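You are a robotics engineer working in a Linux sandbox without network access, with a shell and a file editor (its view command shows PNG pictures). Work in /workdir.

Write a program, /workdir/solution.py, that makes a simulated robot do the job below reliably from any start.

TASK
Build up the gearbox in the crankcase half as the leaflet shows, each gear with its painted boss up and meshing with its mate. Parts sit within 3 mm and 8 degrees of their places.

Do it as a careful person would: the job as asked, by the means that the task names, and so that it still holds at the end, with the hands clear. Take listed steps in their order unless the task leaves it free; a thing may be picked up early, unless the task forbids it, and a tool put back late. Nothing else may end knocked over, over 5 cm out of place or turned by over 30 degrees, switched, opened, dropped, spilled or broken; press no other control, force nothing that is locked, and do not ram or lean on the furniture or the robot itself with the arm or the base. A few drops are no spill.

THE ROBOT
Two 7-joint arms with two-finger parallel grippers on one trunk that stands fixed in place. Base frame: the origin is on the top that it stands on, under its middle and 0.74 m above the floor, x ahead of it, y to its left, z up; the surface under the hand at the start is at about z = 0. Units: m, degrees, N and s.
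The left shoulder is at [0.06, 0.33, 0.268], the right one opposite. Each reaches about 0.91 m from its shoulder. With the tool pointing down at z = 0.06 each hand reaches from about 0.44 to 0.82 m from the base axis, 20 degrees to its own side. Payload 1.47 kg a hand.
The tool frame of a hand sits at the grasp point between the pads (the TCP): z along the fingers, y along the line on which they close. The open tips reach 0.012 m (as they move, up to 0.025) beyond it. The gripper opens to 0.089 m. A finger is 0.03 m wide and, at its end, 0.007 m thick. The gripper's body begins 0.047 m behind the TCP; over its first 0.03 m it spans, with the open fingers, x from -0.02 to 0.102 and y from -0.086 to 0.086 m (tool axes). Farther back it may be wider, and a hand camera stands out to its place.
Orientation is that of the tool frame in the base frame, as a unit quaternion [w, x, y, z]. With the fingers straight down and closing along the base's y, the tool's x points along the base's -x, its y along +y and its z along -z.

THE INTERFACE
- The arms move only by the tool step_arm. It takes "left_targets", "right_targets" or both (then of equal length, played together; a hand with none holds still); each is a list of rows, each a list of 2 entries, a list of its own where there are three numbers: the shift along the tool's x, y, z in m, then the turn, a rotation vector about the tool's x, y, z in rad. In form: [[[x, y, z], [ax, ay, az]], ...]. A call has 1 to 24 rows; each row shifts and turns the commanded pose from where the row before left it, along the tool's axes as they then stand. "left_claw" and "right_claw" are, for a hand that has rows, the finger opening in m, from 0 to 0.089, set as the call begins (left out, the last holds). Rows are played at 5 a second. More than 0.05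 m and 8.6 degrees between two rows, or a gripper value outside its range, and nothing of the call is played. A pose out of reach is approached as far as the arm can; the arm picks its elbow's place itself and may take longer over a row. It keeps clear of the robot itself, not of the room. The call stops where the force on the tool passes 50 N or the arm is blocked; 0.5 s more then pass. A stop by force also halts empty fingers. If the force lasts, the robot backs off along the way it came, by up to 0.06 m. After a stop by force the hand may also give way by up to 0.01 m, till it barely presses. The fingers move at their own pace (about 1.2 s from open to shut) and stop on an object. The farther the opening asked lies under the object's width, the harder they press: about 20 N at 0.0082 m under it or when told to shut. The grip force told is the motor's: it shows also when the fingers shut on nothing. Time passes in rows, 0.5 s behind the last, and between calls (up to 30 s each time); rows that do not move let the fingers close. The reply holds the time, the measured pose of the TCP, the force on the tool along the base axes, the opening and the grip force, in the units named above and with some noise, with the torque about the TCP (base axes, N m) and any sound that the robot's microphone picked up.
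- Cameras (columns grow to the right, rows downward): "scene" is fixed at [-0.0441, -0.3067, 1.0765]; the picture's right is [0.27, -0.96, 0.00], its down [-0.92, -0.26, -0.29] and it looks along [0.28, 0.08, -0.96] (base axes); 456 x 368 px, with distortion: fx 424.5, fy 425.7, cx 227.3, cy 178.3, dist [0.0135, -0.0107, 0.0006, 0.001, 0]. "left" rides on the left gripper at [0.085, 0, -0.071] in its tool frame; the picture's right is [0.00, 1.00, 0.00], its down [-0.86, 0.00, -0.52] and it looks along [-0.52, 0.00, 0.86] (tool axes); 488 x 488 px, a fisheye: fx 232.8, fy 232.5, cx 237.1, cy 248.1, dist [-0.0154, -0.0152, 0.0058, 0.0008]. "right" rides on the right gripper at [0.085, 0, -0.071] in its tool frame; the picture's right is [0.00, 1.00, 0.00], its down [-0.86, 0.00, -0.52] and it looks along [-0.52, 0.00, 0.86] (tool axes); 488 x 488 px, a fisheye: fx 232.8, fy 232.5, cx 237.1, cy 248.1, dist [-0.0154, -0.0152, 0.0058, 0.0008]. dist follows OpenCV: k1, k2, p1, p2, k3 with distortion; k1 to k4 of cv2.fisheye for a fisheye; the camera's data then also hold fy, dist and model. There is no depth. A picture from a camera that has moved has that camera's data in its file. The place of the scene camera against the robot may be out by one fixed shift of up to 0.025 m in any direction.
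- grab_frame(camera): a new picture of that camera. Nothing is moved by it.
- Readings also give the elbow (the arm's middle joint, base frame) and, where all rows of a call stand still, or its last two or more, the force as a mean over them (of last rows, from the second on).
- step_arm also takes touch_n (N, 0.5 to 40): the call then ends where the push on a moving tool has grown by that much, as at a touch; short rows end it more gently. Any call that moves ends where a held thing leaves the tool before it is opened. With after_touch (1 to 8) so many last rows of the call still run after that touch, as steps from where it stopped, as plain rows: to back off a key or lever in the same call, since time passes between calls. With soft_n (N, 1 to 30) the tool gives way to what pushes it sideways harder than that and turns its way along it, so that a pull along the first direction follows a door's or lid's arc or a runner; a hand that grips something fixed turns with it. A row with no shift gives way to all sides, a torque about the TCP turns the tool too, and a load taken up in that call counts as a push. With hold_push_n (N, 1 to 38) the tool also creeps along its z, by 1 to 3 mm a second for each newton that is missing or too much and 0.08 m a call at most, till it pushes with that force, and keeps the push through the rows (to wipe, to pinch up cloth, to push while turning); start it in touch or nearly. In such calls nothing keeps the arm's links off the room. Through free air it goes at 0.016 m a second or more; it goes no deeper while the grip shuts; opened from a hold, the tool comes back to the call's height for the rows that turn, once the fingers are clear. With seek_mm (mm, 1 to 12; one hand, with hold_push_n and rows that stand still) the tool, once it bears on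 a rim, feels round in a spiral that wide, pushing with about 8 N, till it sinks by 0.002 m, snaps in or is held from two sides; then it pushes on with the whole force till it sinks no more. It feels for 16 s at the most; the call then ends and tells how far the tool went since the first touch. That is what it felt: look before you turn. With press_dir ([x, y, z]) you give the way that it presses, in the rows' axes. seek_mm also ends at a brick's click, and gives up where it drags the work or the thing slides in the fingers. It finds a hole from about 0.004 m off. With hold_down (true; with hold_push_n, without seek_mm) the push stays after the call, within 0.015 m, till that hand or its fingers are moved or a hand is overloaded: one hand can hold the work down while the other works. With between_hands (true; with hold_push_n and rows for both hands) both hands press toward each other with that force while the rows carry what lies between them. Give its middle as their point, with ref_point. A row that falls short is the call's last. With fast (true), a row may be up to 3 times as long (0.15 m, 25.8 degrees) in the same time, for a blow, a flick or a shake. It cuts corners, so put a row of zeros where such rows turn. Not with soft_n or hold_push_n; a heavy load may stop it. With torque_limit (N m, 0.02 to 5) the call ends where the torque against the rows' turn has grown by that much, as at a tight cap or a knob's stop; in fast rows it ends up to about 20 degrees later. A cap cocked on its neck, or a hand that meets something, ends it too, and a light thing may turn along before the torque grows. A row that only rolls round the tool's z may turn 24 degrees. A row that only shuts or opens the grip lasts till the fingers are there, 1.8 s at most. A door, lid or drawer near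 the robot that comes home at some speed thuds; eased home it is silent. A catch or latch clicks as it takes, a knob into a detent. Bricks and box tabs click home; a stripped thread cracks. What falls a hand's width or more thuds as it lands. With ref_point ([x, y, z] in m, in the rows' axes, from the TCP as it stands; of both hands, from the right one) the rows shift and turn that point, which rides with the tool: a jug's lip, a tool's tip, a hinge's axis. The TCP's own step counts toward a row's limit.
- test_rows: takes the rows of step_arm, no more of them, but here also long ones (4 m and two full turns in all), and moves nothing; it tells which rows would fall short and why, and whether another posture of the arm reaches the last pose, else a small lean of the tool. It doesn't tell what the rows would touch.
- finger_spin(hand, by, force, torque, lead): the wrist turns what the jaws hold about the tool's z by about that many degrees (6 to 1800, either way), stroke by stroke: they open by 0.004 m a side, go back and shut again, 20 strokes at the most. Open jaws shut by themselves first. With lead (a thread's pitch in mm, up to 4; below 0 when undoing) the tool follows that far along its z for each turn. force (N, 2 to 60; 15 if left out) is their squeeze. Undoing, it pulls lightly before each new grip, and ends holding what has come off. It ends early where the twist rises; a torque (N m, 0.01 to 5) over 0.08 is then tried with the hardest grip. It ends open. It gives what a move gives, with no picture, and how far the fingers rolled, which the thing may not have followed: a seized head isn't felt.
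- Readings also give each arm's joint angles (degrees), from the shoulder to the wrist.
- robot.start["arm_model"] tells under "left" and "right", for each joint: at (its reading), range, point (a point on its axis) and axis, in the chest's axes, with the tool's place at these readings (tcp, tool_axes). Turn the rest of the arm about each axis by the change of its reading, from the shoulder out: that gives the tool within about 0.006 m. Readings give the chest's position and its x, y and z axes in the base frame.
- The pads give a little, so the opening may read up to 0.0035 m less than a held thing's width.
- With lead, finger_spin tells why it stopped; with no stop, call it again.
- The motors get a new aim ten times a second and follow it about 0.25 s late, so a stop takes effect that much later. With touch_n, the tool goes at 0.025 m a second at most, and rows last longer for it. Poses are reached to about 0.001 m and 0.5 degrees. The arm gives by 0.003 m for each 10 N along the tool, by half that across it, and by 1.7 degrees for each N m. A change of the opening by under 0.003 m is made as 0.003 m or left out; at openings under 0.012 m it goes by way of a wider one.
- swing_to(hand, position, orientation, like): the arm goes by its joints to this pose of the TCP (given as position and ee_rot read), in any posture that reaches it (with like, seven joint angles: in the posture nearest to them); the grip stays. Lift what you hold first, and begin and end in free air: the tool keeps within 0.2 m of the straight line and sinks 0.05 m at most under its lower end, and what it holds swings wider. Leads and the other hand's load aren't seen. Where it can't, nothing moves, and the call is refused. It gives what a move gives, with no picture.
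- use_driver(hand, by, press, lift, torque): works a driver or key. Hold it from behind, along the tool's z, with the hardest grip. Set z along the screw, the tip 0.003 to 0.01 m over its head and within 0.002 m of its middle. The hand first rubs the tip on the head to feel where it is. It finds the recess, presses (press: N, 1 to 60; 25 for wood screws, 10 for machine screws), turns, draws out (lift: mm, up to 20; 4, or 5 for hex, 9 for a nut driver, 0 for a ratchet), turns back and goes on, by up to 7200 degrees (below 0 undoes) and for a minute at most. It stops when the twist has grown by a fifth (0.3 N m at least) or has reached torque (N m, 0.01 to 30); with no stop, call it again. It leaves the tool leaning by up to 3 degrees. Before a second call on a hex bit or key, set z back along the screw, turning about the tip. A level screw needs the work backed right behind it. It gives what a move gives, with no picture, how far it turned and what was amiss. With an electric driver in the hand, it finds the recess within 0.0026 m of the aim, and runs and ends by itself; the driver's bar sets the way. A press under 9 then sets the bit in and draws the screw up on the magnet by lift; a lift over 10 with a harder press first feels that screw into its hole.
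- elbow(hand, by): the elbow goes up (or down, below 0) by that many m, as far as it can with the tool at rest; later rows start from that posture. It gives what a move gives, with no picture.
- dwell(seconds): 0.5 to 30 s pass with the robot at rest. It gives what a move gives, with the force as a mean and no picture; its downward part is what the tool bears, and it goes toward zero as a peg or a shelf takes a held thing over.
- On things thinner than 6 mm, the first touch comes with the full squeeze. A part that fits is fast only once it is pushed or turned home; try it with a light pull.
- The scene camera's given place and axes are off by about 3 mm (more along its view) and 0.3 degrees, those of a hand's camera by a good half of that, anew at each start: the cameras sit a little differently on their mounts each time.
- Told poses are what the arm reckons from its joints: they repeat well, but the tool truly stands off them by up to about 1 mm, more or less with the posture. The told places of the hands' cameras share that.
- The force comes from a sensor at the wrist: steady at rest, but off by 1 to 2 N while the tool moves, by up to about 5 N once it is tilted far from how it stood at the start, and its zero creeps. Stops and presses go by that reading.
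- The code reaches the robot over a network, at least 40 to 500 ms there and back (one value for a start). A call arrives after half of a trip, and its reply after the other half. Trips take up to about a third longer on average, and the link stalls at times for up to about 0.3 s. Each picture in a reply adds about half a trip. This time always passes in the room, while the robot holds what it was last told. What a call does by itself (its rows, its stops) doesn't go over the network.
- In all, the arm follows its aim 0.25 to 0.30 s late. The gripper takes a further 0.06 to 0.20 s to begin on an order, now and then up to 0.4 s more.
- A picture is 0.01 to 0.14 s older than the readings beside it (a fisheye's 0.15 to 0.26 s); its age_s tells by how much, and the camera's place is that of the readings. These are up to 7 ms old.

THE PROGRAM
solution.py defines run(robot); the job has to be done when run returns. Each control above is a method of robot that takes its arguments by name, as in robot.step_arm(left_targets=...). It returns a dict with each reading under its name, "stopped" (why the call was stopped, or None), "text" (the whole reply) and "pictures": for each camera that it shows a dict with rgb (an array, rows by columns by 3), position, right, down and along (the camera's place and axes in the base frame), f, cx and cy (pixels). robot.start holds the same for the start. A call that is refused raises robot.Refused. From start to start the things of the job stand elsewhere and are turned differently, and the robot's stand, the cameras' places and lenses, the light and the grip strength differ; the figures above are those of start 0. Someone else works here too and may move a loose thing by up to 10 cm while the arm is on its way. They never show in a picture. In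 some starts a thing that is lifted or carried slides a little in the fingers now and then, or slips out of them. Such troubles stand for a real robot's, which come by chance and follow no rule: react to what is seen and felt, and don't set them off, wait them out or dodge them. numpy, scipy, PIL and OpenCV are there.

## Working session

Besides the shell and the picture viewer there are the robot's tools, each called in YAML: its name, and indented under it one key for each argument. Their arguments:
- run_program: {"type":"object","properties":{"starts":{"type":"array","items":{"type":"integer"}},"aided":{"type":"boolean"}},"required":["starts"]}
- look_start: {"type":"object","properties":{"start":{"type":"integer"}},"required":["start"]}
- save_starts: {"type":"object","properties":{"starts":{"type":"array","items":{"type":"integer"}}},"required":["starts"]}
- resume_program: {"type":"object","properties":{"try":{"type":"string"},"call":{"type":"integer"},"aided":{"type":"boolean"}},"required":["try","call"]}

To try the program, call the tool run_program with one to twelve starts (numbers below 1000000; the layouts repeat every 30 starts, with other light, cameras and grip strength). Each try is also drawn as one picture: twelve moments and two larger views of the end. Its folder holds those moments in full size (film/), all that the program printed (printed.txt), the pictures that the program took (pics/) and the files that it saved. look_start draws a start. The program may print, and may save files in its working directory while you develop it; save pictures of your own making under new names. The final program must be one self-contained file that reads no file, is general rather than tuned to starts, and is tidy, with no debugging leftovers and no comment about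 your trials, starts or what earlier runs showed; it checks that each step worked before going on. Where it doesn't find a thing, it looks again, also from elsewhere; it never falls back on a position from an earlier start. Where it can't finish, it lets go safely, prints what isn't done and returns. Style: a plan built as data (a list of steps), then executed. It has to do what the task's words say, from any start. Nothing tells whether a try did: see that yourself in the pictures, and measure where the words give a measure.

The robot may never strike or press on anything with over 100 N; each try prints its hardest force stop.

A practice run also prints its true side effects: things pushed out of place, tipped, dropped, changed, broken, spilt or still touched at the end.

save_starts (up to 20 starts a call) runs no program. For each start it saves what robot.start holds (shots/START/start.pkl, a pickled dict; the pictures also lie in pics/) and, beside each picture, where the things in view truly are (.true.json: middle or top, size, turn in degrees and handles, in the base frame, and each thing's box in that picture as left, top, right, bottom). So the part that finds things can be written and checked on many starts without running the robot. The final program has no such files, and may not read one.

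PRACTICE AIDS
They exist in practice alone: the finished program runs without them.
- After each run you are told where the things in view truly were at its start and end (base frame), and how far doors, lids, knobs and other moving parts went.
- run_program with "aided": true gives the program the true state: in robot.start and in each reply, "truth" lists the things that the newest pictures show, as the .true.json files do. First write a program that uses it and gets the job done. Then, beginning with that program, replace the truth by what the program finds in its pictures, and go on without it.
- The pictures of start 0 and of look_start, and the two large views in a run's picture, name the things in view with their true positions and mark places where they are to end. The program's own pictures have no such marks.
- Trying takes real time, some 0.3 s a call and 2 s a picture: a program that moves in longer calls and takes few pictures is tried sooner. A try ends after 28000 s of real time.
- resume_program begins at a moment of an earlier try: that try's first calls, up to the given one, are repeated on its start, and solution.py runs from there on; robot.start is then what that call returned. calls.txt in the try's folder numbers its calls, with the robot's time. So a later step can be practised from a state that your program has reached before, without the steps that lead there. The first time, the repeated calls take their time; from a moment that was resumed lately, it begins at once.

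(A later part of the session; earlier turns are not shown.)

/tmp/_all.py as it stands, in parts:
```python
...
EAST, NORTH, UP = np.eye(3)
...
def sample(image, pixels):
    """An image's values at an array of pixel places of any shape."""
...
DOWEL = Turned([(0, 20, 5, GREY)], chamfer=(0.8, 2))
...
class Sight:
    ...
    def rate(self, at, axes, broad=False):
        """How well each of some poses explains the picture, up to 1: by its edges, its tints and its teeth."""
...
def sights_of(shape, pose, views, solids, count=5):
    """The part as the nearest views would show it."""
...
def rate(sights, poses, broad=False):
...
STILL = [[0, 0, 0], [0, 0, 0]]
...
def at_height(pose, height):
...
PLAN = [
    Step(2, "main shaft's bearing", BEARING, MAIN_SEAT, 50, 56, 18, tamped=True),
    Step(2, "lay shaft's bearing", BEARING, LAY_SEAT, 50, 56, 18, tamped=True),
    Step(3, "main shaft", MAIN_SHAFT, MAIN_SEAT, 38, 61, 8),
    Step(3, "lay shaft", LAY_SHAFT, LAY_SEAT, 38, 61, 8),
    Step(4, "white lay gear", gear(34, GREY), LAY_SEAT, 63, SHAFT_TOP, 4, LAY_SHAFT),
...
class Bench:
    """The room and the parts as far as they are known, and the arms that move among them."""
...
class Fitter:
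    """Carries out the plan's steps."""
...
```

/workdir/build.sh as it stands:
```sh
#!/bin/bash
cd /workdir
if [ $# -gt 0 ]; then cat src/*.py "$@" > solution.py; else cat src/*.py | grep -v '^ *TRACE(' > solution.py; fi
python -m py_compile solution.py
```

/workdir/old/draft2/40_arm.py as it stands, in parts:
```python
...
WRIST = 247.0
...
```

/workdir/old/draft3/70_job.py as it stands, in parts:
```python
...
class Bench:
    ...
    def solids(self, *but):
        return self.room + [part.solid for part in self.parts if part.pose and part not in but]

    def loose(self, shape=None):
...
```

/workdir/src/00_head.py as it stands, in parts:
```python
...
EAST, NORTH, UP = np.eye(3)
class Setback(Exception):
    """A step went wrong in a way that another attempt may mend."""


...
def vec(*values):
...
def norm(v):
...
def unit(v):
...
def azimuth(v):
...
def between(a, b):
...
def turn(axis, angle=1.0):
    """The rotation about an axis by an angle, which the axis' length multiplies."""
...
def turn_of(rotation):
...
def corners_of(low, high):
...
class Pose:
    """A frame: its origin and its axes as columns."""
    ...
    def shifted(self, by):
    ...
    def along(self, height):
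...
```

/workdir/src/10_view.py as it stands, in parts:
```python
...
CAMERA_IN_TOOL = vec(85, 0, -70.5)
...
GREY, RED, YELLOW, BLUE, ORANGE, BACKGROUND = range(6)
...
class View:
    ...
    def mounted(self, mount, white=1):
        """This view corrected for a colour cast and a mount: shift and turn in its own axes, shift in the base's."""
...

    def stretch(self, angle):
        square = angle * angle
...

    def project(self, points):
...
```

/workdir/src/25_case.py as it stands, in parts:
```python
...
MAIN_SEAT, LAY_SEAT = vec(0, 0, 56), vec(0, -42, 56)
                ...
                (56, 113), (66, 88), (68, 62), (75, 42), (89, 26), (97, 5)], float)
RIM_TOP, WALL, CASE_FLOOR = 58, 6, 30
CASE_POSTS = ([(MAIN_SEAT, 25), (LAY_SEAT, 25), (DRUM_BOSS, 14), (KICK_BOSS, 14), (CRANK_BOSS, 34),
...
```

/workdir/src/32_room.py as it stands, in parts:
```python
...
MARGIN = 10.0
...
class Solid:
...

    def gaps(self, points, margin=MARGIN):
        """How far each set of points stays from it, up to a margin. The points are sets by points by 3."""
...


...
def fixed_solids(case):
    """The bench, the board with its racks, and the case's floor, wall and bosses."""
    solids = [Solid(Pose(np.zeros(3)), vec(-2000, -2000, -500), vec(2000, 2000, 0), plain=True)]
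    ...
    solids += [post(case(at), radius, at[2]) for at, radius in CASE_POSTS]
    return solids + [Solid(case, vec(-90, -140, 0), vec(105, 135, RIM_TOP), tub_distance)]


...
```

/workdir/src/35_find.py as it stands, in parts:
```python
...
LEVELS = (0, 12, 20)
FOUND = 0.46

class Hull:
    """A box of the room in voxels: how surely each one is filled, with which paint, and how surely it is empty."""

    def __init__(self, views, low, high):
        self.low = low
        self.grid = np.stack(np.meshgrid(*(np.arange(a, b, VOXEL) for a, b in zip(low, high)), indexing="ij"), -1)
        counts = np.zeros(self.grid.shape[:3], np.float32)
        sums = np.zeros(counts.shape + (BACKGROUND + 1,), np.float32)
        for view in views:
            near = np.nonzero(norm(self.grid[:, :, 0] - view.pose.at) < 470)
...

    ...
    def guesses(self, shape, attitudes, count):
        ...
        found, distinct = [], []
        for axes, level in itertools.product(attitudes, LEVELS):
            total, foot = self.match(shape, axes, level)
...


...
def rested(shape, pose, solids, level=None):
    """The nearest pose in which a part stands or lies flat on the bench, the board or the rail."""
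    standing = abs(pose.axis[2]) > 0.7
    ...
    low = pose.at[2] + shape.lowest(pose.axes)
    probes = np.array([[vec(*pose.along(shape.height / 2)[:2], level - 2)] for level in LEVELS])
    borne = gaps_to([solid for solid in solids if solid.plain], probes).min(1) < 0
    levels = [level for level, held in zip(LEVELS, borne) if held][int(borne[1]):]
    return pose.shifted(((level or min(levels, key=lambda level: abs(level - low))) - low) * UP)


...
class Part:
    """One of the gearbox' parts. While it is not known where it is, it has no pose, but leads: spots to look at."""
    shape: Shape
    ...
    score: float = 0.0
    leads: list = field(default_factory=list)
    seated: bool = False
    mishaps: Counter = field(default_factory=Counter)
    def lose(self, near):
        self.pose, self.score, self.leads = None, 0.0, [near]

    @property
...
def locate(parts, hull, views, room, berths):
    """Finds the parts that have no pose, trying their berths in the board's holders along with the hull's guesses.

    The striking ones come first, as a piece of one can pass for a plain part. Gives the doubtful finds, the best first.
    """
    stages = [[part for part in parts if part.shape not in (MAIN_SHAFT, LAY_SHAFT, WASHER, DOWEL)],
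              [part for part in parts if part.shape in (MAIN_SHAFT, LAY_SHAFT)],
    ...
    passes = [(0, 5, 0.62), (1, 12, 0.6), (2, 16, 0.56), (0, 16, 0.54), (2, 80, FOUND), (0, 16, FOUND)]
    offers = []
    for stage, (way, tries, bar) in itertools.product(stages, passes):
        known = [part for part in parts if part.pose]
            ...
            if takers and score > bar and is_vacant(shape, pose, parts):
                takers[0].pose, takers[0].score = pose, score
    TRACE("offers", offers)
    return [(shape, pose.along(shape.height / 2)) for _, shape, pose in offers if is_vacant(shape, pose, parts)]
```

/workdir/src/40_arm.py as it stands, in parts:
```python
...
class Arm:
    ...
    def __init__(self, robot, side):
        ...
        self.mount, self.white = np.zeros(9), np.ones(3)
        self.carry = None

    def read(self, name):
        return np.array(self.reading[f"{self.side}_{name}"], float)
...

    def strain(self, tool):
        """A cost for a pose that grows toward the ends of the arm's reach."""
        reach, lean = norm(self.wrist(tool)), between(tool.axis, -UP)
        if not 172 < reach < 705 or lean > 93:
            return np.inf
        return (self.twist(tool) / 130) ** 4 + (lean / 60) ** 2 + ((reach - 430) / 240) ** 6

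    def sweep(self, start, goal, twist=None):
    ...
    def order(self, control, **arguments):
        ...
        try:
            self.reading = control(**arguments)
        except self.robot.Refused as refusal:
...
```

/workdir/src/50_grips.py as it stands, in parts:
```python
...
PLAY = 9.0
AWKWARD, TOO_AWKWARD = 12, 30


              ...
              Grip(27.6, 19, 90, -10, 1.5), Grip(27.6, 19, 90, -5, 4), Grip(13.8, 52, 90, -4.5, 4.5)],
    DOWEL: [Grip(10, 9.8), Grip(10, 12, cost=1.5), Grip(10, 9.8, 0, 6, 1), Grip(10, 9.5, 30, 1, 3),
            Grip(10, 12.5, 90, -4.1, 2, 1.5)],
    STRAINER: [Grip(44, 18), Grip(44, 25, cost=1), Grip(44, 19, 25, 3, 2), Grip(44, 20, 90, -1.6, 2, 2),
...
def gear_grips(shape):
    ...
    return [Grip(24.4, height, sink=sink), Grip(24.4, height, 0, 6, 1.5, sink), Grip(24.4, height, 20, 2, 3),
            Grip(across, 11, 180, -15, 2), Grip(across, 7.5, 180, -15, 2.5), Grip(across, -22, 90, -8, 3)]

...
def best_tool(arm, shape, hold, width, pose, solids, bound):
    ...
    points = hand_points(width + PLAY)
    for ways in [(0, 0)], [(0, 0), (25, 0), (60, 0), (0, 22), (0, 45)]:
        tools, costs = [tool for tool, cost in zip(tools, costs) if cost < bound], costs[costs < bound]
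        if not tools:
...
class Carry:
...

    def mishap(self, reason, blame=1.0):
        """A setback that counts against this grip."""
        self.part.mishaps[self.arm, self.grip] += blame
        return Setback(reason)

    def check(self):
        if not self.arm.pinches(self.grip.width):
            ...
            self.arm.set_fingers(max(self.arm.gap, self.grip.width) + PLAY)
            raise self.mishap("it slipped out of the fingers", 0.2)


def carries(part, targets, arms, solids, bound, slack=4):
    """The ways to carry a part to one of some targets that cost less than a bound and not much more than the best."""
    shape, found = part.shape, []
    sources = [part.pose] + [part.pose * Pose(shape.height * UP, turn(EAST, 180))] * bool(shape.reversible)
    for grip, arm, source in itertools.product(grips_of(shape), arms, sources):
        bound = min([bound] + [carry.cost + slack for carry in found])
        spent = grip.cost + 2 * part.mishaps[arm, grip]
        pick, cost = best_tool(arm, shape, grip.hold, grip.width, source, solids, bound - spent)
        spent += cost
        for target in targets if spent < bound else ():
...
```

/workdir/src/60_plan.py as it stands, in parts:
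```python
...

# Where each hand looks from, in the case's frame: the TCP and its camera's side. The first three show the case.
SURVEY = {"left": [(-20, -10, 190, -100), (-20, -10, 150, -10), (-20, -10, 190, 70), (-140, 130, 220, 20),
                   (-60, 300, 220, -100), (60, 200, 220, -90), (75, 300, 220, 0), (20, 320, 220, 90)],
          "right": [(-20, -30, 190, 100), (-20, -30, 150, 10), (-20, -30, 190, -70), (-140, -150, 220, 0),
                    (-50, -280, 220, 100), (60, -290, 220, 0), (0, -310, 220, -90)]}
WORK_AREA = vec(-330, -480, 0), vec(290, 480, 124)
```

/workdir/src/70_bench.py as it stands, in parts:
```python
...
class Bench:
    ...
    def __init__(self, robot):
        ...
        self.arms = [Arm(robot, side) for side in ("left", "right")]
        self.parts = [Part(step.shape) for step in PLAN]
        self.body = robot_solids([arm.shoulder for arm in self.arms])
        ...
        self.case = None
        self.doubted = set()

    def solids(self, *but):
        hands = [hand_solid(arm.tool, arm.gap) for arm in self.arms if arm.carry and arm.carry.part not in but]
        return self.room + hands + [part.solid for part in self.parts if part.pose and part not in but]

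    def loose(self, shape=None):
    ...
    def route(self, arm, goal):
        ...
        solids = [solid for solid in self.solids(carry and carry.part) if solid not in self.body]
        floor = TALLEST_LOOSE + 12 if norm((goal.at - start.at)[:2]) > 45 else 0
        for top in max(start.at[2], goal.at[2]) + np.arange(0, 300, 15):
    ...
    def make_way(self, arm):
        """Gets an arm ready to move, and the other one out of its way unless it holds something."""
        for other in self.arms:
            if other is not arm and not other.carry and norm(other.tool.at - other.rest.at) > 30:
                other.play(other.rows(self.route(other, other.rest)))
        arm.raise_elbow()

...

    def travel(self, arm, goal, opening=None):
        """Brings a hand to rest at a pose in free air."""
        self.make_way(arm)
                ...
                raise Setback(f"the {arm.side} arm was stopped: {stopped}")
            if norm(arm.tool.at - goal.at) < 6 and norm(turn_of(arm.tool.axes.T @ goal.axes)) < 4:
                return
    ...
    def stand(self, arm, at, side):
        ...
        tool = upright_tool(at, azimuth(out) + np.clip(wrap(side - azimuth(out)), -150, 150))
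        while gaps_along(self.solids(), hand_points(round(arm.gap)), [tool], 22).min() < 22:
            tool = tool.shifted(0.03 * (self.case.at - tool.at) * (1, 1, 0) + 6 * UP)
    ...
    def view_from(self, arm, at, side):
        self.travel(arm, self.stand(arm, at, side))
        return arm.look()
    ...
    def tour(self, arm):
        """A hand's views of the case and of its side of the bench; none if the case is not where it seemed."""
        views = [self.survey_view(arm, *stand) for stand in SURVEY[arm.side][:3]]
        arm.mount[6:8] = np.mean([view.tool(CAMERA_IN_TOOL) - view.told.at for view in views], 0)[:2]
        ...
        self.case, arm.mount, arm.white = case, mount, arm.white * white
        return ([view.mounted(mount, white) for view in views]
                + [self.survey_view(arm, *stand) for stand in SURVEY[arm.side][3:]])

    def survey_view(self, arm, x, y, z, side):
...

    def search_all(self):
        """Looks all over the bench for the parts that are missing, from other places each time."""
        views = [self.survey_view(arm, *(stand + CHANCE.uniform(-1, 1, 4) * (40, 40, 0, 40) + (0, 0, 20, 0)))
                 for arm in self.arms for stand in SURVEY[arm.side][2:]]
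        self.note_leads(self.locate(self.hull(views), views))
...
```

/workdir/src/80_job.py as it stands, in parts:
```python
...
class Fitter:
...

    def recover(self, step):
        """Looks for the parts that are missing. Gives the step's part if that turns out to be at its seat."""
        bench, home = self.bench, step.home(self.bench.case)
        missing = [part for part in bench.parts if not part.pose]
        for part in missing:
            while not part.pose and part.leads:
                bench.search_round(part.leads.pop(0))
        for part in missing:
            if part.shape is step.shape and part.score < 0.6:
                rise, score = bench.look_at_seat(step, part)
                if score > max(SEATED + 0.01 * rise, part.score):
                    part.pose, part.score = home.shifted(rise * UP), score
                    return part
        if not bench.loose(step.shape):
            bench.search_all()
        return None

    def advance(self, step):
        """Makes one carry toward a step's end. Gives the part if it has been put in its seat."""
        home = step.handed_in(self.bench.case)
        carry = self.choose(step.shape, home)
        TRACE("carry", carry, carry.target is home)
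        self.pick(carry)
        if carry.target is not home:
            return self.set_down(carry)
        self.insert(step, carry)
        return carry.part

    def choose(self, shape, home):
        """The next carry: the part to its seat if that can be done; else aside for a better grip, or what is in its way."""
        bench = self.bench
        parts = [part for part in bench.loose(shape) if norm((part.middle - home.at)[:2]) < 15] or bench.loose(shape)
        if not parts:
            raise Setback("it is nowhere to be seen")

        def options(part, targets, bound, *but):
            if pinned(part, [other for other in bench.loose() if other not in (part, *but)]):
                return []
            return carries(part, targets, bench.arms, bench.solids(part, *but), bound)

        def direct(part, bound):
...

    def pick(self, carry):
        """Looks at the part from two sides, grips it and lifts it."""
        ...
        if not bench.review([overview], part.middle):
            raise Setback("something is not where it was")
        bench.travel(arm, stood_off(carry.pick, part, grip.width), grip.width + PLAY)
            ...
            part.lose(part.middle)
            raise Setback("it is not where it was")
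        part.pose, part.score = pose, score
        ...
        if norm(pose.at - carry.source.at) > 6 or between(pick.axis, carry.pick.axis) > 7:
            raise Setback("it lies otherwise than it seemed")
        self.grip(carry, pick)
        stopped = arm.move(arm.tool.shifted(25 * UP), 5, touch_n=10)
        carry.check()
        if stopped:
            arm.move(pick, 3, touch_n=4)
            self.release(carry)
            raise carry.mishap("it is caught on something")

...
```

View /workdir/v/a.png

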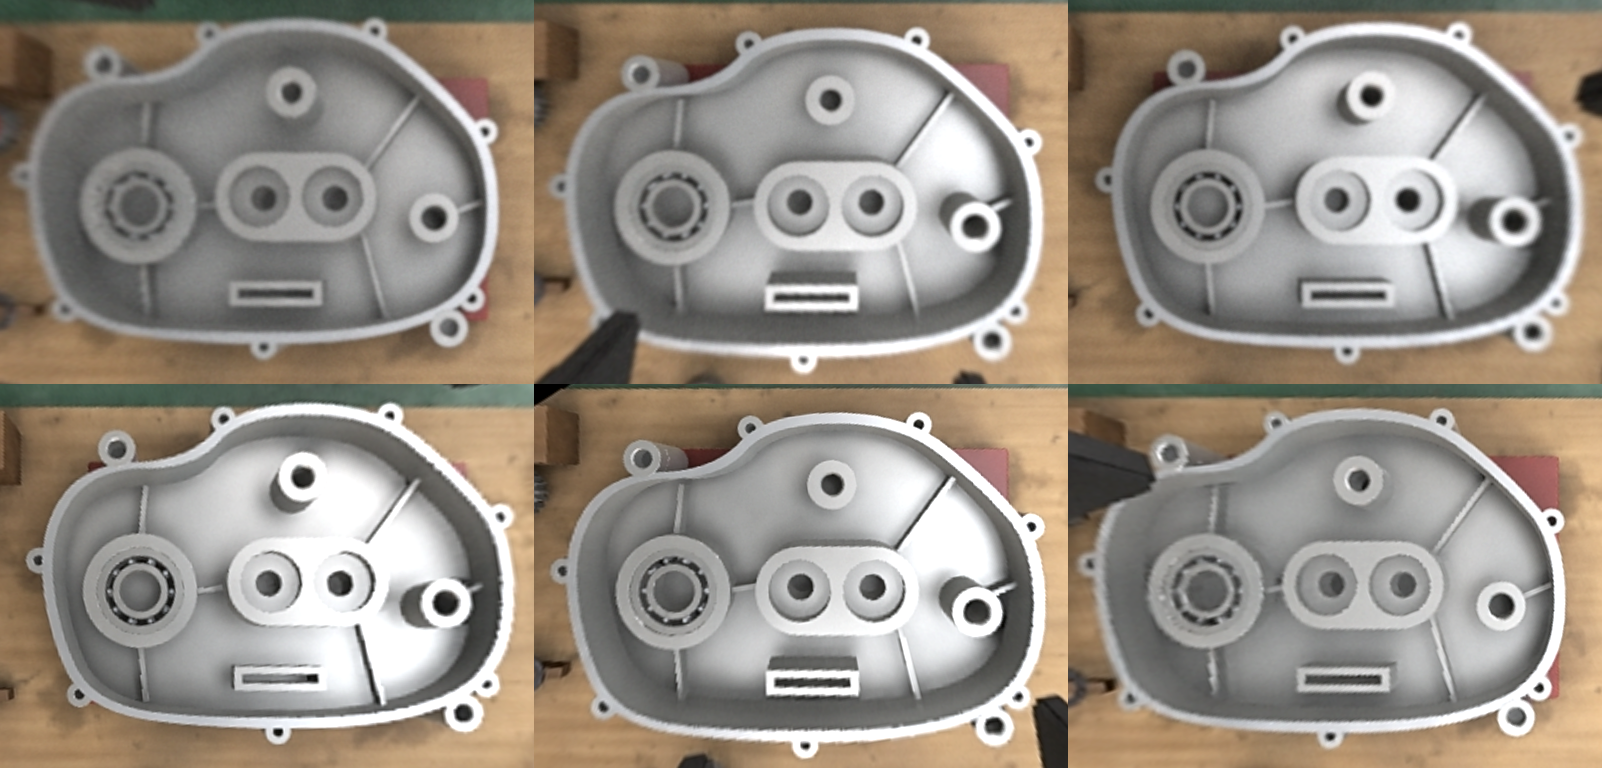

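```bash
cd /workdir && cat > _a.py <<'E'
import re
def sub(f,a,b,n=1):
    s=open('src/'+f).read();assert s.count(a)>=1,(f,a);assert n==0 or s.count(a)==n,(f,a,s.count(a));open('src/'+f,'w').write(s.replace(a,b))
sub('00_head.py','''    """A step went wrong in a way that another attempt may mend."""
''','''    """A step went wrong in a way that another attempt may mend. The blame counts against the grip that was tried."""

    def __init__(self, reason, blame=1.0):
        super().__init__(reason)
        self.blame = blame
''')
# ---- view
sub('10_view.py','''    def stretch(self, angle):''','''    def against(self, former, level):
        """This view with all that it has in common with a former one, from about the same place, as background."""
        rays = self.rays()
        ground = self.pose.at + rays * (level - self.pose.at[2]) / np.minimum(rays[..., 2:], -0.1)
        ratio = np.log((self.smooth + 12) / (sample(former.smooth, former.project(ground)) + 12))
        ratio -= cv2.GaussianBlur(np.clip(ratio, -0.1, 0.1), (0, 0), 20)
        change = cv2.morphologyEx(cv2.GaussianBlur(norm(ratio), (0, 0), 1), cv2.MORPH_CLOSE, np.ones((5, 5), np.uint8))
        fresh = np.clip((change - 0.1) / 0.15, 0, 1)[..., None]
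        view = copy.copy(self)
        view.tints = fresh * self.tints + (1 - fresh) * np.eye(BACKGROUND + 1, dtype=np.float32)[BACKGROUND]
        view.grain = self.grain * cv2.dilate(fresh, np.ones((3, 3), np.uint8))[..., None]
        return view

    def rays(self):
        """The direction in which each pixel looks."""
        flat = (np.moveaxis(np.indices(self.free.shape)[::-1], 0, -1) - self.centre) / self.focal
        angle = norm(flat)[..., None]
        angle = angle / self.stretch(angle / self.stretch(angle))
        return np.dstack([unit(flat) * np.sin(angle), np.cos(angle)]) @ self.pose.axes.T

    def stretch(self, angle):''')
# ---- case
sub('25_case.py','RIM_TOP, WALL, CASE_FLOOR = 58, 6, 30','''RIM_TOP, WALL, CASE_FLOOR, RIB_TOP = 58, 6, 36, 44
RIBS = np.array([((19, -58, 0), (67, -92, 0)), ((-24, -59, 0), (-73, -72, 0)), ((30, 77, 0), (62, 75, 0)),
                 ((-40, 79, 0), (-72, 76, 0)), ((-1, 25, 0), (-4, 42, 0)), ((-8, -114, 0), (-2, -132, 0))], float)''')
sub('32_room.py','''floor, wall and bosses."""''','''floor, wall, bosses and ribs."""''')
sub('32_room.py','''    return solids + [Solid(case, vec(-90''','''    solids += [Solid(case * Pose(a, turn(UP, azimuth(b - a))), vec(0, -1.5, 0), vec(norm(b - a), 1.5, RIB_TOP)) for a, b in RIBS]
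    return solids + [Solid(case, vec(-90''')
sub('32_room.py','''    def gaps(self, points, margin=MARGIN):''','''    def as_plain(self):
        solid = copy.copy(self)
        solid.plain = True
        return solid

    def gaps(self, points, margin=MARGIN):''')
# ---- find
sub('35_find.py','''    """A box of the room in voxels: how surely each one is filled, with which paint, and how surely it is empty."""

    def __init__(self, views, low, high):
        self.low = low
''','''    """A box of the room in voxels: how surely each one is filled, with which paint, and how surely it is empty.

    Parts are sought in it with their lowest points at some levels.
    """

    def __init__(self, views, low, high, levels=LEVELS):
        self.low, self.levels = low, levels
''')
sub('35_find.py','itertools.product(attitudes, LEVELS)','itertools.product(attitudes, self.levels)')
sub('35_find.py','''lies flat on the bench, the board or the rail."""''','''lies flat on the bench, the board, the rail or the case."""''')
sub('35_find.py','''    probes = np.array([[vec(*pose.along(shape.height / 2)[:2], level - 2)] for level in LEVELS])
    borne = gaps_to([solid for solid in solids if solid.plain], probes).min(1) < 0
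    levels = [level for level, held in zip(LEVELS, borne) if held][int(borne[1]):]
''','''    levels = LEVELS + (CASE_FLOOR, CRANK_BOSS[2], MAIN_SEAT[2])
    probes = np.array([[vec(*pose.along(shape.height / 2)[:2], level - 2)] for level in levels])
    borne = gaps_to([solid for solid in solids if solid.plain or solid.low[2] == 0], probes).min(1) < 0
    levels = [level for level, held in zip(levels, borne) if held][int(borne[1]):]
''')
sub('35_find.py','''    """Finds the parts that have no pose, trying their berths in the board's holders along with the hull's guesses.

    The striking ones come first, as a piece of one can pass for a plain part. Gives the doubtful finds, the best first.
    """
''','''    """Finds the parts that are sought, trying some berths and their doubtful poses along with the hull's guesses.

    The striking ones come first, as a piece of one can pass for a plain part. Gives the doubtful finds, the best first.
    """
    offers = [(part.score, part.shape, part.pose) for part in parts if part.sought and part.pose]
    for part in parts:
        part.pose = None if part.sought else part.pose
''')
sub('35_find.py','''    offers = []
    for stage,''','''    for stage,''')
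sub('35_find.py','''                takers[0].pose, takers[0].score = pose, score
''','''                takers[0].pose, takers[0].score, takers[0].sought = pose, score, score < SURE
''')
sub('35_find.py','FOUND = 0.46','FOUND, SURE = 0.46, 0.6')
sub('35_find.py','''While it is not known where it is, it has no pose, but leads: spots to look at."""''','''While it is sought, it has a doubtful pose or none, and leads: spots to look at."""''')
sub('35_find.py','''    leads: list = field(default_factory=list)
''','''    sought: bool = True
    leads: list = field(default_factory=list)
''')
sub('35_find.py','''        self.pose, self.score, self.leads = None, 0.0, [near]
''','''        self.pose, self.score, self.sought, self.leads = None, 0.0, True, [near]
''')
# ---- arm
sub('40_arm.py','''        self.carry = None

''','''        self.other = self.carry = None

''')
sub('40_arm.py','''    def strain(self, tool):
        """A cost for a pose that grows toward the ends of the arm's reach."""
        reach, lean = norm(self.wrist(tool)), between(tool.axis, -UP)
        if not 172 < reach < 705 or lean > 93:
            return np.inf
        return (self.twist(tool) / 130) ** 4 + (lean / 60) ** 2 + ((reach - 430) / 240) ** 6
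''','''    def apart(self, tool):
        """How far the wrist, the camera and the fingers stay from the other arm's shoulder, seen from above."""
        spots = np.array([tool.along(-WRIST), tool(CAMERA_IN_TOOL), tool.at])
        return (norm((spots - self.other.shoulder)[:, :2]) - (60, 25, 65)).min()

    def strain(self, tool):
        """A cost for a pose that grows toward the ends of the arm's reach."""
        reach, lean, apart = norm(self.wrist(tool)), between(tool.axis, -UP), self.apart(tool)
        if not 172 < reach < 705 or lean > 100 or apart < 115:
            return np.inf
        return (self.twist(tool) / 130) ** 4 + (lean / 60) ** 2 + ((reach - 430) / 240) ** 6 + (135 / apart) ** 6
''')
sub('40_arm.py','self.reading = control(**arguments)','self.reading = self.other.reading = control(**arguments)')
# ---- grips
sub('50_grips.py','''    DOWEL: [Grip(10, 9.8), Grip(10, 12, cost=1.5), Grip(10, 9.8, 0, 6, 1), Grip(10, 9.5, 30, 1, 3),
            Grip(10, 12.5, 90, -4.1, 2, 1.5)],''','''    DOWEL: [Grip(10, 9.8), Grip(10, 12, cost=1.5), Grip(10, 9.8, 0, 6, 1), Grip(10, 9.8, 15, 4, 1.5),
            Grip(10, 9.5, 30, 1, 3), Grip(10, 9.5, 45, 0, 4), Grip(10, 12.5, 90, -4.1, 2, 1.5)],''')
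sub('50_grips.py','''            Grip(across, 11, 180, -15, 2), Grip(across, 7.5, 180, -15, 2.5), Grip(across, -22, 90, -8, 3)]''',
'''            Grip(across, 1.5, 25, 3, 3.5), Grip(across, 1.5, 45, 0, 3.5), Grip(across, -11, 90, -8, 3),
            Grip(across, 9, 180, -15, 2), Grip(across, 6, 180, -15, 2.5), Grip(across, 8, 180, -5, 3),
            Grip(across, 9, 205, -3, 3), Grip(across, 10, 225, 0, 3.5)]''')
sub('50_grips.py','''    for ways in [(0, 0)], [(0, 0), (25, 0), (60, 0), (0, 22), (0, 45)]:
''','''    lifts = [(25, 0), (60, 0)] if pose.at[2] < IN_THE_AIR else []
    for ways in [(0, 0)], [(0, 0), (0, 22), (0, 45), *lifts]:
''')
sub('50_grips.py','AWKWARD, TOO_AWKWARD = 12, 30','AWKWARD, TOO_AWKWARD = 12, 30\nIN_THE_AIR = 190')
sub('50_grips.py','''    def mishap(self, reason, blame=1.0):
        """A setback that counts against this grip."""
        self.part.mishaps[self.arm, self.grip] += blame
        return Setback(reason)

''','')
sub('50_grips.py','raise self.mishap(','raise Setback(')
sub('50_grips.py','''def carries(part, targets, arms, solids, bound, slack=4):
    """The ways to carry a part to one of some targets that cost less than a bound and not much more than the best."""
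    shape, found = part.shape, []
    sources = [part.pose] + [part.pose * Pose(shape.height * UP, turn(EAST, 180))] * bool(shape.reversible)
    for grip, arm, source in itertools.product(grips_of(shape), arms, sources):
        bound = min([bound] + [carry.cost + slack for carry in found])
        spent = grip.cost + 2 * part.mishaps[arm, grip]
        pick, cost = best_tool(arm, shape, grip.hold, grip.width, source, solids, bound - spent)
''','''def carries(part, targets, arm, solids, bound, giver=()):
    """An arm's ways to carry a part to one of some targets that cost less than a bound and little more than the best.

    The other hand may be in the way as the part's giver.
    """
    shape, found = part.shape, []
    sources = [part.pose] + [part.pose * Pose(shape.height * UP, turn(EAST, 180))] * bool(shape.reversible)
    for grip, source in itertools.product(grips_of(shape), sources):
        bound = min([bound] + [carry.cost + 4 for carry in found])
        spent = grip.cost + 2 * part.mishaps[arm, grip]
        pick, cost = best_tool(arm, shape, grip.hold, grip.width, source, [*solids, *giver], bound - spent)
''')
# ---- plan
sub('60_plan.py','The first three show the case.','The first four show the case.')
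sub('60_plan.py','''(-20, -10, 150, -10), (-20, -10, 190, 70), (-140, 130, 220, 20),
                   (-60''','''(-20, -10, 150, -10), (-10, 15, 190, -10), (-20, -10, 190, 70),
                   (-140, 130, 220, 20), (-60''')
sub('60_plan.py','''[(-20, -30, 190, 100), (-20, -30, 150, 10), (-20, -30, 190, -70), (-140, -150, 220, 0),
                    (-50''','''[(10, -25, 190, 170), (-20, -30, 190, 100), (-20, -30, 150, 10), (-20, -30, 190, -70),
                    (-140, -150, 220, 0), (-50''')
sub('60_plan.py','''WORK_AREA = vec(-330, -480, 0), vec(290, 480, 124)
''','''WORK_AREA = vec(-330, -480, 0), vec(290, 480, 124)
CASE_AREA = vec(-124, -176, 20), vec(140, 172, 168)

# Where a hand holds a part out to the other one, with the part's top toward the taker.
HANDOVERS = {side: [Pose(vec(320, y, 235), turn(EAST, sign * slant)) for y in (0, -120, 120) for slant in (90, 68, 45)]
             for side, sign in (("left", 1), ("right", -1))}
''')
# ---- bench
sub('70_bench.py','''        self.parts = [Part''','''        self.arms[1].other, self.arms[0].other = self.arms
        self.parts = [Part''')
sub('70_bench.py','''        self.doubted = set()

''','''        self.blanks = {}
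        self.doubted = set()

''')
sub('70_bench.py','''        hands = [hand_solid(arm.tool, arm.gap) for arm in self.arms if arm.carry and arm.carry.part not in but]
        return self.room + hands + [part.solid for part in self.parts if part.pose and part not in but]
''','''        return self.room + [part.solid for part in self.parts if part.pose and part not in but]
''')
sub('70_bench.py','''        floor = TALLEST''','''        solids += [hand_solid(arm.other.tool, arm.other.gap)] if arm.other.carry else []
        floor = TALLEST''')
sub('70_bench.py','''        for other in self.arms:
            if other is not arm and not other.carry and norm(other.tool.at - other.rest.at) > 30:
                other.play(other.rows(self.route(other, other.rest)))
''','''        other = arm.other
        if not other.carry and norm(other.tool.at - other.rest.at) > 30:
            other.play(other.rows(self.route(other, other.rest)))
''')
sub('70_bench.py','''    def travel(self, arm, goal, opening=None):
        """Brings a hand to rest at a pose in free air."""''','''    def travel(self, arm, goal, opening=None, leeway=5):
        """Brings a hand to rest at a pose in free air, to within a leeway in mm and in degrees."""''')
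sub('70_bench.py','''if norm(arm.tool.at - goal.at) < 6 and norm(turn_of(arm.tool.axes.T @ goal.axes)) < 4:''','''if max(norm(arm.tool.at - goal.at), norm(turn_of(arm.tool.axes.T @ goal.axes))) < leeway:''')
sub('70_bench.py','''        while gaps_along(''','''        while arm.apart(tool) < 140 and norm(tool.at - arm.shoulder) > 300:
            tool = tool.shifted(-10 * unit(out))
        while gaps_along(''')
sub('70_bench.py','self.travel(arm, self.stand(arm, at, side))','self.travel(arm, self.stand(arm, at, side), leeway=70)')
sub('70_bench.py','SURVEY[arm.side][:3]','SURVEY[arm.side][:4]')
sub('70_bench.py','''        return ([view.mounted(mount, white) for view in views]
                + [self.survey_view(arm, *stand) for stand in SURVEY[arm.side][3:]])
''','''        views = [view.mounted(mount, white) for view in views]
        self.blanks[arm] = [view for view in views if view.tool.at[2] > 180]
        return views + [self.survey_view(arm, *stand) for stand in SURVEY[arm.side][4:]]
''')
sub('70_bench.py','SURVEY[arm.side][2:]','SURVEY[arm.side][3:]')
sub('70_bench.py','''    def search_all(self):''','''    def search_case(self):
        """Looks for the parts that are sought where the case no longer looks as it did when it was empty."""
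        views, changes = [], []
        for arm, blanks in self.blanks.items():
            for blank in blanks:
                self.travel(arm, blank.tool)
                views.append(arm.look())
                changes.append(views[-1].against(blank, RIB_TOP))
        corners, sought = self.case(corners_of(*CASE_AREA)), [part for part in self.parts if part.sought]
        hull = Hull(changes, corners.min(0), corners.max(0), range(CASE_FLOOR - 12, SHAFT_TOP, 6))
        locate(self.parts, hull, changes, [solid.as_plain() for solid in self.room], [])
        for part in sought:
            if part.pose and (sights := sights_of(part.shape, part.pose, views, self.solids(part))):
                part.score = min(part.score, rate(sights, [part.pose])[0])

    def search_all(self):''')
sub('70_bench.py','for the parts that are missing','for the parts that are sought',0)
# ---- job
sub('80_job.py','raise carry.mishap(','raise Setback(',0)
sub('80_job.py','raise Setback("something is not where it was")','raise Setback("something is not where it was", 0)')
sub('80_job.py','raise Setback("it is not where it was")','raise Setback("it is not where it was", 0.2)')
sub('80_job.py','raise Setback("it lies otherwise than it seemed")','raise Setback("it lies otherwise than it seemed", 0.2)')
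s=open('src/80_job.py').read()
a=s.index('    def recover(');b=s.index('    def pick(')
s=s[:a]+'''    def recover(self, step):
        """Looks for the parts that are sought, ever more widely. Gives the step's part if that is at its seat."""
        bench, home = self.bench, step.home(self.bench.case)
        for part in [part for part in bench.parts if not part.pose and part.leads]:
            last_known = part.leads[0]
            if part.shape is step.shape and norm((last_known - home.at)[:2]) < 40:
                rise, score = bench.look_at_seat(step, part)
                if score > SEATED + 0.06 + 0.01 * rise:
                    part.pose, part.score, part.sought = home.shifted(rise * UP), score, False
                    return part
            while part.sought and part.leads:
                bench.search_round(part.leads.pop(0))
            if part.sought and bench.parts[0].mishaps is not None and norm((last_known - bench.case.at)[:2]) < 300:
                bench.search_case()
        if not bench.loose(step.shape):
            bench.search_all()
        if not bench.loose(step.shape):
            bench.search_case()
        for part in bench.loose():
            part.sought = False
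        return None

    def advance(self, step):
        """Makes one carry toward a step's end. Gives the part if it has been put in its seat."""
        home = step.handed_in(self.bench.case)
        carry = self.choose(step.shape, home)
        TRACE("carry", carry, carry.target is home)
        try:
            self.pick(carry)
            if carry.target.at[2] > IN_THE_AIR:
                carry = self.hand_over(carry, home)
            if carry.target is not home:
                return self.set_down(carry)
            self.insert(step, carry)
        except Setback as setback:
            carry.part.mishaps[carry.arm, carry.grip] += setback.blame
            raise
        return carry.part

    def choose(self, shape, home):
        """The next carry: to the seat if that can be done; else aside or to the other hand, for a better grip.

        Or another part is put out of the way.
        """
        bench = self.bench
        parts = [part for part in bench.loose(shape) if norm((part.middle - home.at)[:2]) < 15] or bench.loose(shape)
        if not parts:
            raise Setback("it is nowhere to be seen")

        def options(part, targets, bound, *but, arms=bench.arms):
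            if pinned(part, [other for other in bench.loose() if other not in (part, *but)]):
                return []
            return [carry for arm in arms for carry in carries(part, targets, arm, bench.solids(part, *but), bound)]

        def direct(part, bound):
            return options(part, [home], bound)

        def aside(part, bound, blindly=False):
            found = [] if blindly else options(part, bench.free_places(part, np.eye(3)), bound)
            for other in bench.loose():
                if other is not part and norm(other.middle - part.middle) < 120:
                    if blindly or options(part, [home], bound, other):
                        found += options(other, bench.free_places(other, np.eye(3)), bound)
                        found += options(other, bench.free_places(other, other.pose.axes), bound)
            return found

        def relayed(part, bound):
            gives = [give for arm in bench.arms for give in options(part, HANDOVERS[arm.side], bound, arms=[arm])]
            return [replace(give, cost=give.cost + takes[0].cost) for give in sorted(gives, key=lambda give: give.cost)[:16]
                    if (takes := self.takings(give, give.place, give.target, home))]

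        ways = [(way, bound) for bound in (AWKWARD, TOO_AWKWARD) for way in (direct, aside, relayed)]
        for way, bound in ways + [(partial(aside, blindly=True), TOO_AWKWARD)]:
            found = sorted((carry for part in parts for carry in way(part, bound)), key=lambda carry: carry.cost)
            if carry := next(filter(bench.can_reach, found[:12]), None):
                return carry
        for part in parts:
            part.lose(part.middle)
        raise Setback("no grip on it is in reach")

    def takings(self, give, tool, pose, home):
        """The other arm's ways to carry on with a part that is held out to it: to its seat, or else aside."""
        part, giver = replace(give.part, pose=pose), [hand_solid(tool, give.grip.width + PLAY)]
        for targets in [home], self.bench.free_places(give.part, np.eye(3)):
            if found := carries(part, targets, give.arm.other, self.bench.solids(give.part), 20, giver):
                return [replace(take, part=give.part) for take in found]
        return []

    def hand_over(self, give, home):
        """Holds the part out, and lets the other hand take it. Gives that hand's carry."""
        bench, giver = self.bench, give.arm
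        bench.travel(giver, give.placing(give.target))
        if not self.see_held(give, giver.look()):
            raise Setback("it cannot be made out in the fingers")
        give.part.pose = give.pose
        take = next(filter(bench.can_reach, self.takings(give, giver.tool, give.pose, home)[:6]), None)
        if not take:
            raise Setback("the other hand cannot take it over")
        TRACE("carry", take, take.target is home)
        bench.travel(take.arm, take.pick.shifted(-90 * take.pick.axis), take.grip.width + PLAY)
        give.check()
        self.grip(take, take.pick)
        self.release(give)
        giver.move(giver.tool.shifted(-70 * giver.tool.axis))
        take.check()
        return take

'''+s[b:]
s=s.replace(' and bench.parts[0].mishaps is not None','')
s=s.replace('''            carry.check()
            solids = self.bench.solids(carry.part)
''','''            carry.check()
            carry.part.pose, solids = carry.pose, self.bench.solids(carry.part)
''')
open('src/80_job.py','w').write(s)
E
python _a.py && ./build.sh x_trace.py && grep -n "sought" src/*.py | wc -l
```

```text
18
```

```bash
cd /workdir && sed -i 's/gaps_to(\[solid for solid in solids if solid.plain or solid.low\[2\] == 0\], probes)/gaps_to(solids, probes)/' src/35_find.py && cat > x_drop.py <<'E'


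# ======== dev: let parts fall on purpose, to practise the recovery
ATTEMPTS=5
_ins=Fitter.insert;_done=set();_rng=None
_WHICH=lambda i:_rng.random()<_PROB[i]
_PROB=[.2,.2,.25,.25]+[.6]*7+[.5,.5,.3,.3,.5,.5,.5]
def _insert(s,step,carry):
    global _rng
    if _rng is None:_rng=np.random.default_rng(int(abs(s.bench.case.at[:2].sum())*1e4)+_SEED)
    i=PLAN.index(step)
    if i not in _done:
        _done.add(i)
        if _WHICH(i):
            b,arm=s.bench,carry.arm
            over=carry.placing(at_height(carry.target,step.mouth+30))
            way=b.route(arm,over);top=max(p.at[2] for p in way)
            d=[norm(((p*carry.held).at-carry.target.at)[:2]) for p in way];want=_rng.uniform(35,125)
            k=next(j for j,x in enumerate(d) if x<want);k=max(k,1)
            off=_rng.uniform(-35,35,3)*(1,1,0)
            b.travel(arm,at_height(way[k-1],top).shifted(off),leeway=30)
            arm.play(arm.rows([arm.tool.shifted(j*(way[k].at-way[k-1].at)*(.5,.5,0)) for j in(1,2)])+[STILL]*2,carry.grip.width+PLAY)
            _p('  FORCED DROP',step.name,(carry.pose.at-b.case.at).round())
            carry.check()
    return _ins(s,step,carry)
Fitter.insert=_insert
_SEED=0
_fit=Fitter.fit
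def _fit2(s,step):
    _search_all.n=0
    try:ok=_fit(s,step)
    except StopIteration:ok=False
    if not ok and PLAN.index(step)>=11:
        print('GAVE UP',step.name)
        for p in s.bench.parts:
            if not p.pose or p.shape is step.shape and not p.seated and norm((p.middle-s.bench.case.at)[:2])<130:p.pose=Pose(vec(2000,0,0));p.seated=True;p.sought=False
        return True
    return ok
Fitter.fit=_fit2
_sc=Bench.search_case
def _search_case(s):
    was=[p for p in s.parts if p.sought];k0=len(_R.log)
    if was:_ev('case',was[0],was=[s.parts.index(p) for p in was],k1=k0)
    _sc(s)
    _p(f'  [{len(_R.log)}] in case','; '.join(f"{_NAMES[p.shape]} {p.score:.2f} {(p.middle-s.case.at).round()} t{between(p.pose.axis,UP):.0f} {_true(p.shape,p.middle)}" if p.pose else 'MISSING '+_NAMES[p.shape]+' '+_true(p.shape,s.case.at) for p in was))
Bench.search_case=_search_case
E
python - <<'E'
s=open('/workdir/x_drop.py').read();i=s.index('_sc=Bench.search_case')
open('/workdir/x_drop.py','w').write(s[:i]);open('/workdir/x_trace.py','a').write(s[i:])
E
export OMP_NUM_THREADS=1 OPENBLAS_NUM_THREADS=1; ./build.sh x_trace.py x_drop.py; python t_plan.py 0 4 7 9 22 29
```

```text
0 31s rrrrrrrrrrrrrrrrrr lay shaft's bearing r 3.6 g3,15,0; near dowel r 5.8 g9.8,15,0
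4 51s llllrllrlrlrrrrlrrr red main gear ASIDE shift drum[-176.  140.] l 6.4 g34,90,180; shift drum r 5.2 g42,60,0; near dowel r 8.0 g9.5,30,0; oil strainer r 5.8 g19,25,0
7 59s rlllrllrlrlrlllrrrr lay shaft's bearing l 5.4 g3,15,0; red main gear ASIDE kick start spindle[-175.  -77.] l 4.5 g19,90,180; kick start spindle r 7.3 g54,90,180; far dowel r 3.8 g9.8,15,180; near dowel r 9.9 g12.5,90,180
9 40s llllrlrlrllrlllrrrr blue main gear ASIDE kick start spindle[ 48. 213.] l 3.8 g19,90,0; kick start spindle r 5.3 g54,60,0; near dowel r 6.0 g9.8,15,0
22 43s llllllrlrlrllllllrr lay shaft's bearing l 4.2 g3,15,0; lay shaft's thrust washer ASIDE shift drum[  4. 253.] l 0.1 g48,0,0; near dowel r 8.6 g12.5,90,180
29 43s rrllrlrlrllrrlllrrrr blue main gear ASIDE kick start spindle[ 49. 269.] l 6.5 g19,90,0; lay shaft's thrust washer ASIDE shift drum[ 19. 193.] l 0.0 g48,0,0; kick start spindle r 5.4 g54,60,0; near dowel r 5.7 g9.8,15,0
```

```bash
cd /workdir && export OMP_NUM_THREADS=1 OPENBLAS_NUM_THREADS=1 && cat > _a.py <<'E'
from t_plan import *
b=laid(4);c=b.case;F=Fitter(b)
for st,p in zip(PLAN[:7],b.parts):
    q=b.loose(st.shape)[0];q.pose=st.home(c);q.seated=True
st=PLAN[7];p=b.loose(st.shape)[0]
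for pose in [Pose(c.at+[-48,47,52.2],turn(EAST,180)),Pose(c.at+[52,-68,60],turn(EAST,166)),Pose(c.at+[-150,-47,28.2],turn(EAST,180)),Pose(c.at+[-150,-47,12+19.3],turn(EAST,90)),Pose(c.at+[50,30,36+19.3],turn(NORTH,-80))]:
    p.pose=pose;t=time.time();home=st.handed_in(c)
    try:cy=F.choose(st.shape,home)
    except Setback as e:print(e,time.time()-t);continue
    print(cy.arm.side,round(cy.cost,1),cy.grip,cy.target.at,cy.target.axis,round(time.time()-t))
    if cy.target.at[2]>190:
        tk=F.takings(cy,cy.place,cy.target,home)[0];print('   ',tk.cost,tk.grip,tk.target is home,cy.place.axes[:,0],tk.pick.axes[:,0])
E
python _a.py
```

```text
no grip on it is in reach 23.725821495056152
right 8.0 Grip(width=38.5, height=9, tilt=205, short=-3, cost=3, sink=0, roll=0, squeeze=9.0) [320. 120. 235.] [0.   0.93 0.37] 33
    1.397930596166575 Grip(width=24.4, height=9.3, tilt=0, short=15, cost=0, sink=1.2, roll=0, squeeze=9.0) True [0.   0.05 1.  ] [ 0.98  0.07 -0.16]
right 6.8 Grip(width=38.5, height=9, tilt=205, short=-3, cost=3, sink=0, roll=0, squeeze=9.0) [320. 120. 235.] [0. 1. 0.] 41
    2.346581480912105 Grip(width=24.4, height=9.3, tilt=0, short=15, cost=0, sink=1.2, roll=0, squeeze=9.0) True [0.   0.42 0.91] [ 0.98  0.   -0.17]
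right 4.6 Grip(width=38.5, height=-11, tilt=90, short=-8, cost=3, sink=0, roll=0, squeeze=9.0) [ 320. -120.  235.] [0.   0.71 0.71] 26
    0.6170564860048529 Grip(width=24.4, height=9.3, tilt=0, short=15, cost=0, sink=1.2, roll=0, squeeze=9.0) True [ 0.   -0.71 -0.71] [ 0.98  0.12 -0.12]
no grip on it is in reach 43.665985107421875
```

run_program:
  starts: [17,5]
  aided: true

```text
start 17: the program ran to its end; ended at 916 s after 333 calls; force stops 0; side effects: none; picture: runs/023_start17/film.png
truly, at the start (base frame, m): shaft bearing middle [0.2, -0.046, 0.018], turned -167.0 degrees; shaft bearing middle [0.229, 0.399, 0.018], turned -1.0 degrees; main shaft middle [0.461, 0.235, 0.065], turned -90.0 degrees; lay shaft middle [0.462, 0.285, 0.065], turned -90.0 degrees; white marked lay gear middle [0.448, -0.18, 0.02], turned -90.0 degrees; red marked main gear middle [0.512, 0.308, 0.014], turned -61.0 degrees; red marked lay gear middle [0.438, -0.308, 0.02], turned -122.0 degrees; yellow marked main gear middle [0.368, 0.308, 0.02], turned 98.0 degrees; yellow marked lay gear middle [0.362, -0.148, 0.02], turned -23.0 degrees; blue marked main gear middle [0.517, 0.399, 0.015], turned 129.0 degrees; blue marked lay gear middle [0.332, -0.297, 0.02], turned -107.0 degrees; thrust washer middle [0.298, 0.24, 0.021], turned -90.0 degrees; thrust washer middle [0.298, 0.3, 0.021], turned -90.0 degrees; shift drum middle [0.39, 0.404, 0.058], turned 64.0 degrees; kick start spindle middle [0.329, 0.221, 0.056], turned 52.0 degrees; oil strainer middle [0.243, -0.18, 0.029], turned -90.0 degrees
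truly, at the end (base frame, m): shaft bearing middle [0.369, 0.047, 0.056], turned -129.0 degrees; main shaft middle [0.369, 0.047, 0.09], turned -88.0 degrees; lay shaft middle [0.369, 0.005, 0.09], turned -130.0 degrees; white marked lay gear middle [0.368, 0.005, 0.071], turned -78.0 degrees; red marked main gear middle [0.401, 0.087, 0.044], turned -2.0 degrees; red marked lay gear middle [0.438, -0.308, 0.02], turned -122.0 degrees; yellow marked main gear middle [0.368, 0.308, 0.02], turned 98.0 degrees; yellow marked lay gear middle [0.362, -0.148, 0.02], turned -23.0 degrees; blue marked main gear middle [0.517, 0.399, 0.015], turned 129.0 degrees; blue marked lay gear middle [0.332, -0.297, 0.02], turned -107.0 degrees; thrust washer middle [0.298, 0.24, 0.021], turned -90.0 degrees; thrust washer middle [0.298, 0.3, 0.021], turned -90.0 degrees; shift drum middle [0.39, 0.404, 0.058], turned 64.0 degrees; kick start spindle middle [0.329, 0.221, 0.056], turned 52.0 degrees; oil strainer middle [0.243, -0.18, 0.029], turned -90.0 degrees; hollow dowel middle [0.211, -0.112, 0.022], turned 132.0 degrees
[153] white lay gear: it slipped out of the fingers
[220] red main gear: it slipped out of the fingers
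[245] red main gear: no grip on it is in reach
[273] red main gear: no grip on it is in reach
[300] red main gear: no grip on it is in reach
[328] red main gear: no grip on it is in reach
[333] Not done: red main gear, red lay gear, yellow main gear, yellow lay gear, blue main gear, blue lay gear, main shaft's thrust washer, lay shaft's thrust washer, shift drum, kick start spindle, far dowel, near dowel, oil strainer
[333] sim 916 cpu 207

start 5: the program ran to its end; ended at 358 s after 156 calls; force stops 0; side effects: none; picture: runs/023_start5/film.png
truly, at the start (base frame, m): shaft bearing middle [0.141, 0.199, 0.018], turned 85.0 degrees; shaft bearing middle [0.163, 0.487, 0.018], turned 2.0 degrees; main shaft middle [0.439, 0.44, 0.064], turned 24.0 degrees; lay shaft middle [0.412, 0.385, 0.065], turned -90.0 degrees; white marked lay gear middle [0.398, -0.08, 0.02], turned -90.0 degrees; red marked main gear middle [0.333, 0.335, 0.02], turned -90.0 degrees; red marked lay gear middle [0.46, -0.192, 0.017], turned 26.0 degrees; yellow marked main gear middle [0.352, 0.419, 0.02], turned -128.0 degrees; yellow marked lay gear middle [0.317, -0.102, 0.02], turned 59.0 degrees; blue marked main gear middle [0.358, 0.504, 0.02], turned -178.0 degrees; blue marked lay gear middle [0.304, -0.196, 0.02], turned -177.0 degrees; thrust washer middle [0.248, 0.34, 0.021], turned -90.0 degrees; thrust washer middle [0.248, 0.4, 0.021], turned -90.0 degrees; shift drum middle [0.251, 0.469, 0.058], turned -147.0 degrees; kick start spindle middle [0.283, 0.349, 0.056], turned 62.0 degrees; oil strainer middle [0.193, -0.08, 0.029], turned -90.0 degrees
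truly, at the end (base frame, m): shaft bearing middle [0.319, 0.105, 0.056], turned 55.0 degrees; shaft bearing middle [0.319, 0.147, 0.056], turned -149.0 degrees; main shaft middle [0.446, 0.304, 0.02], turned 64.0 degrees; lay shaft middle [0.188, 0.07, 0.064], turned -150.0 degrees; white marked lay gear middle [0.398, -0.08, 0.02], turned -90.0 degrees; red marked main gear middle [0.19, 0.009, 0.02], turned -101.0 degrees; red marked lay gear middle [0.46, -0.192, 0.016], turned 26.0 degrees; yellow marked main gear middle [0.352, 0.419, 0.02], turned -128.0 degrees; yellow marked lay gear middle [0.317, -0.102, 0.02], turned 59.0 degrees; blue marked main gear middle [0.358, 0.504, 0.02], turned -178.0 degrees; blue marked lay gear middle [0.304, -0.196, 0.02], turned -177.0 degrees; thrust washer middle [0.248, 0.34, 0.021], turned -90.0 degrees; thrust washer middle [0.248, 0.4, 0.021], turned -90.0 degrees; shift drum middle [0.251, 0.469, 0.058], turned -147.0 degrees; kick start spindle middle [0.283, 0.349, 0.056], turned 62.0 degrees; oil strainer middle [0.193, -0.08, 0.029], turned -90.0 degrees
[102] main shaft: it slipped out of the fingers
[144] main shaft: no grip on it is in reach
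[153] main shaft: no grip on it is in reach
[156] Not done: main shaft, lay shaft, white lay gear, red main gear, red lay gear, yellow main gear, yellow lay gear, blue main gear, blue lay gear, main shaft's thrust washer, lay shaft's thrust washer, shift drum, kick start spindle, far dowel, near dowel, oil strainer
[156] sim 358 cpu 59
```

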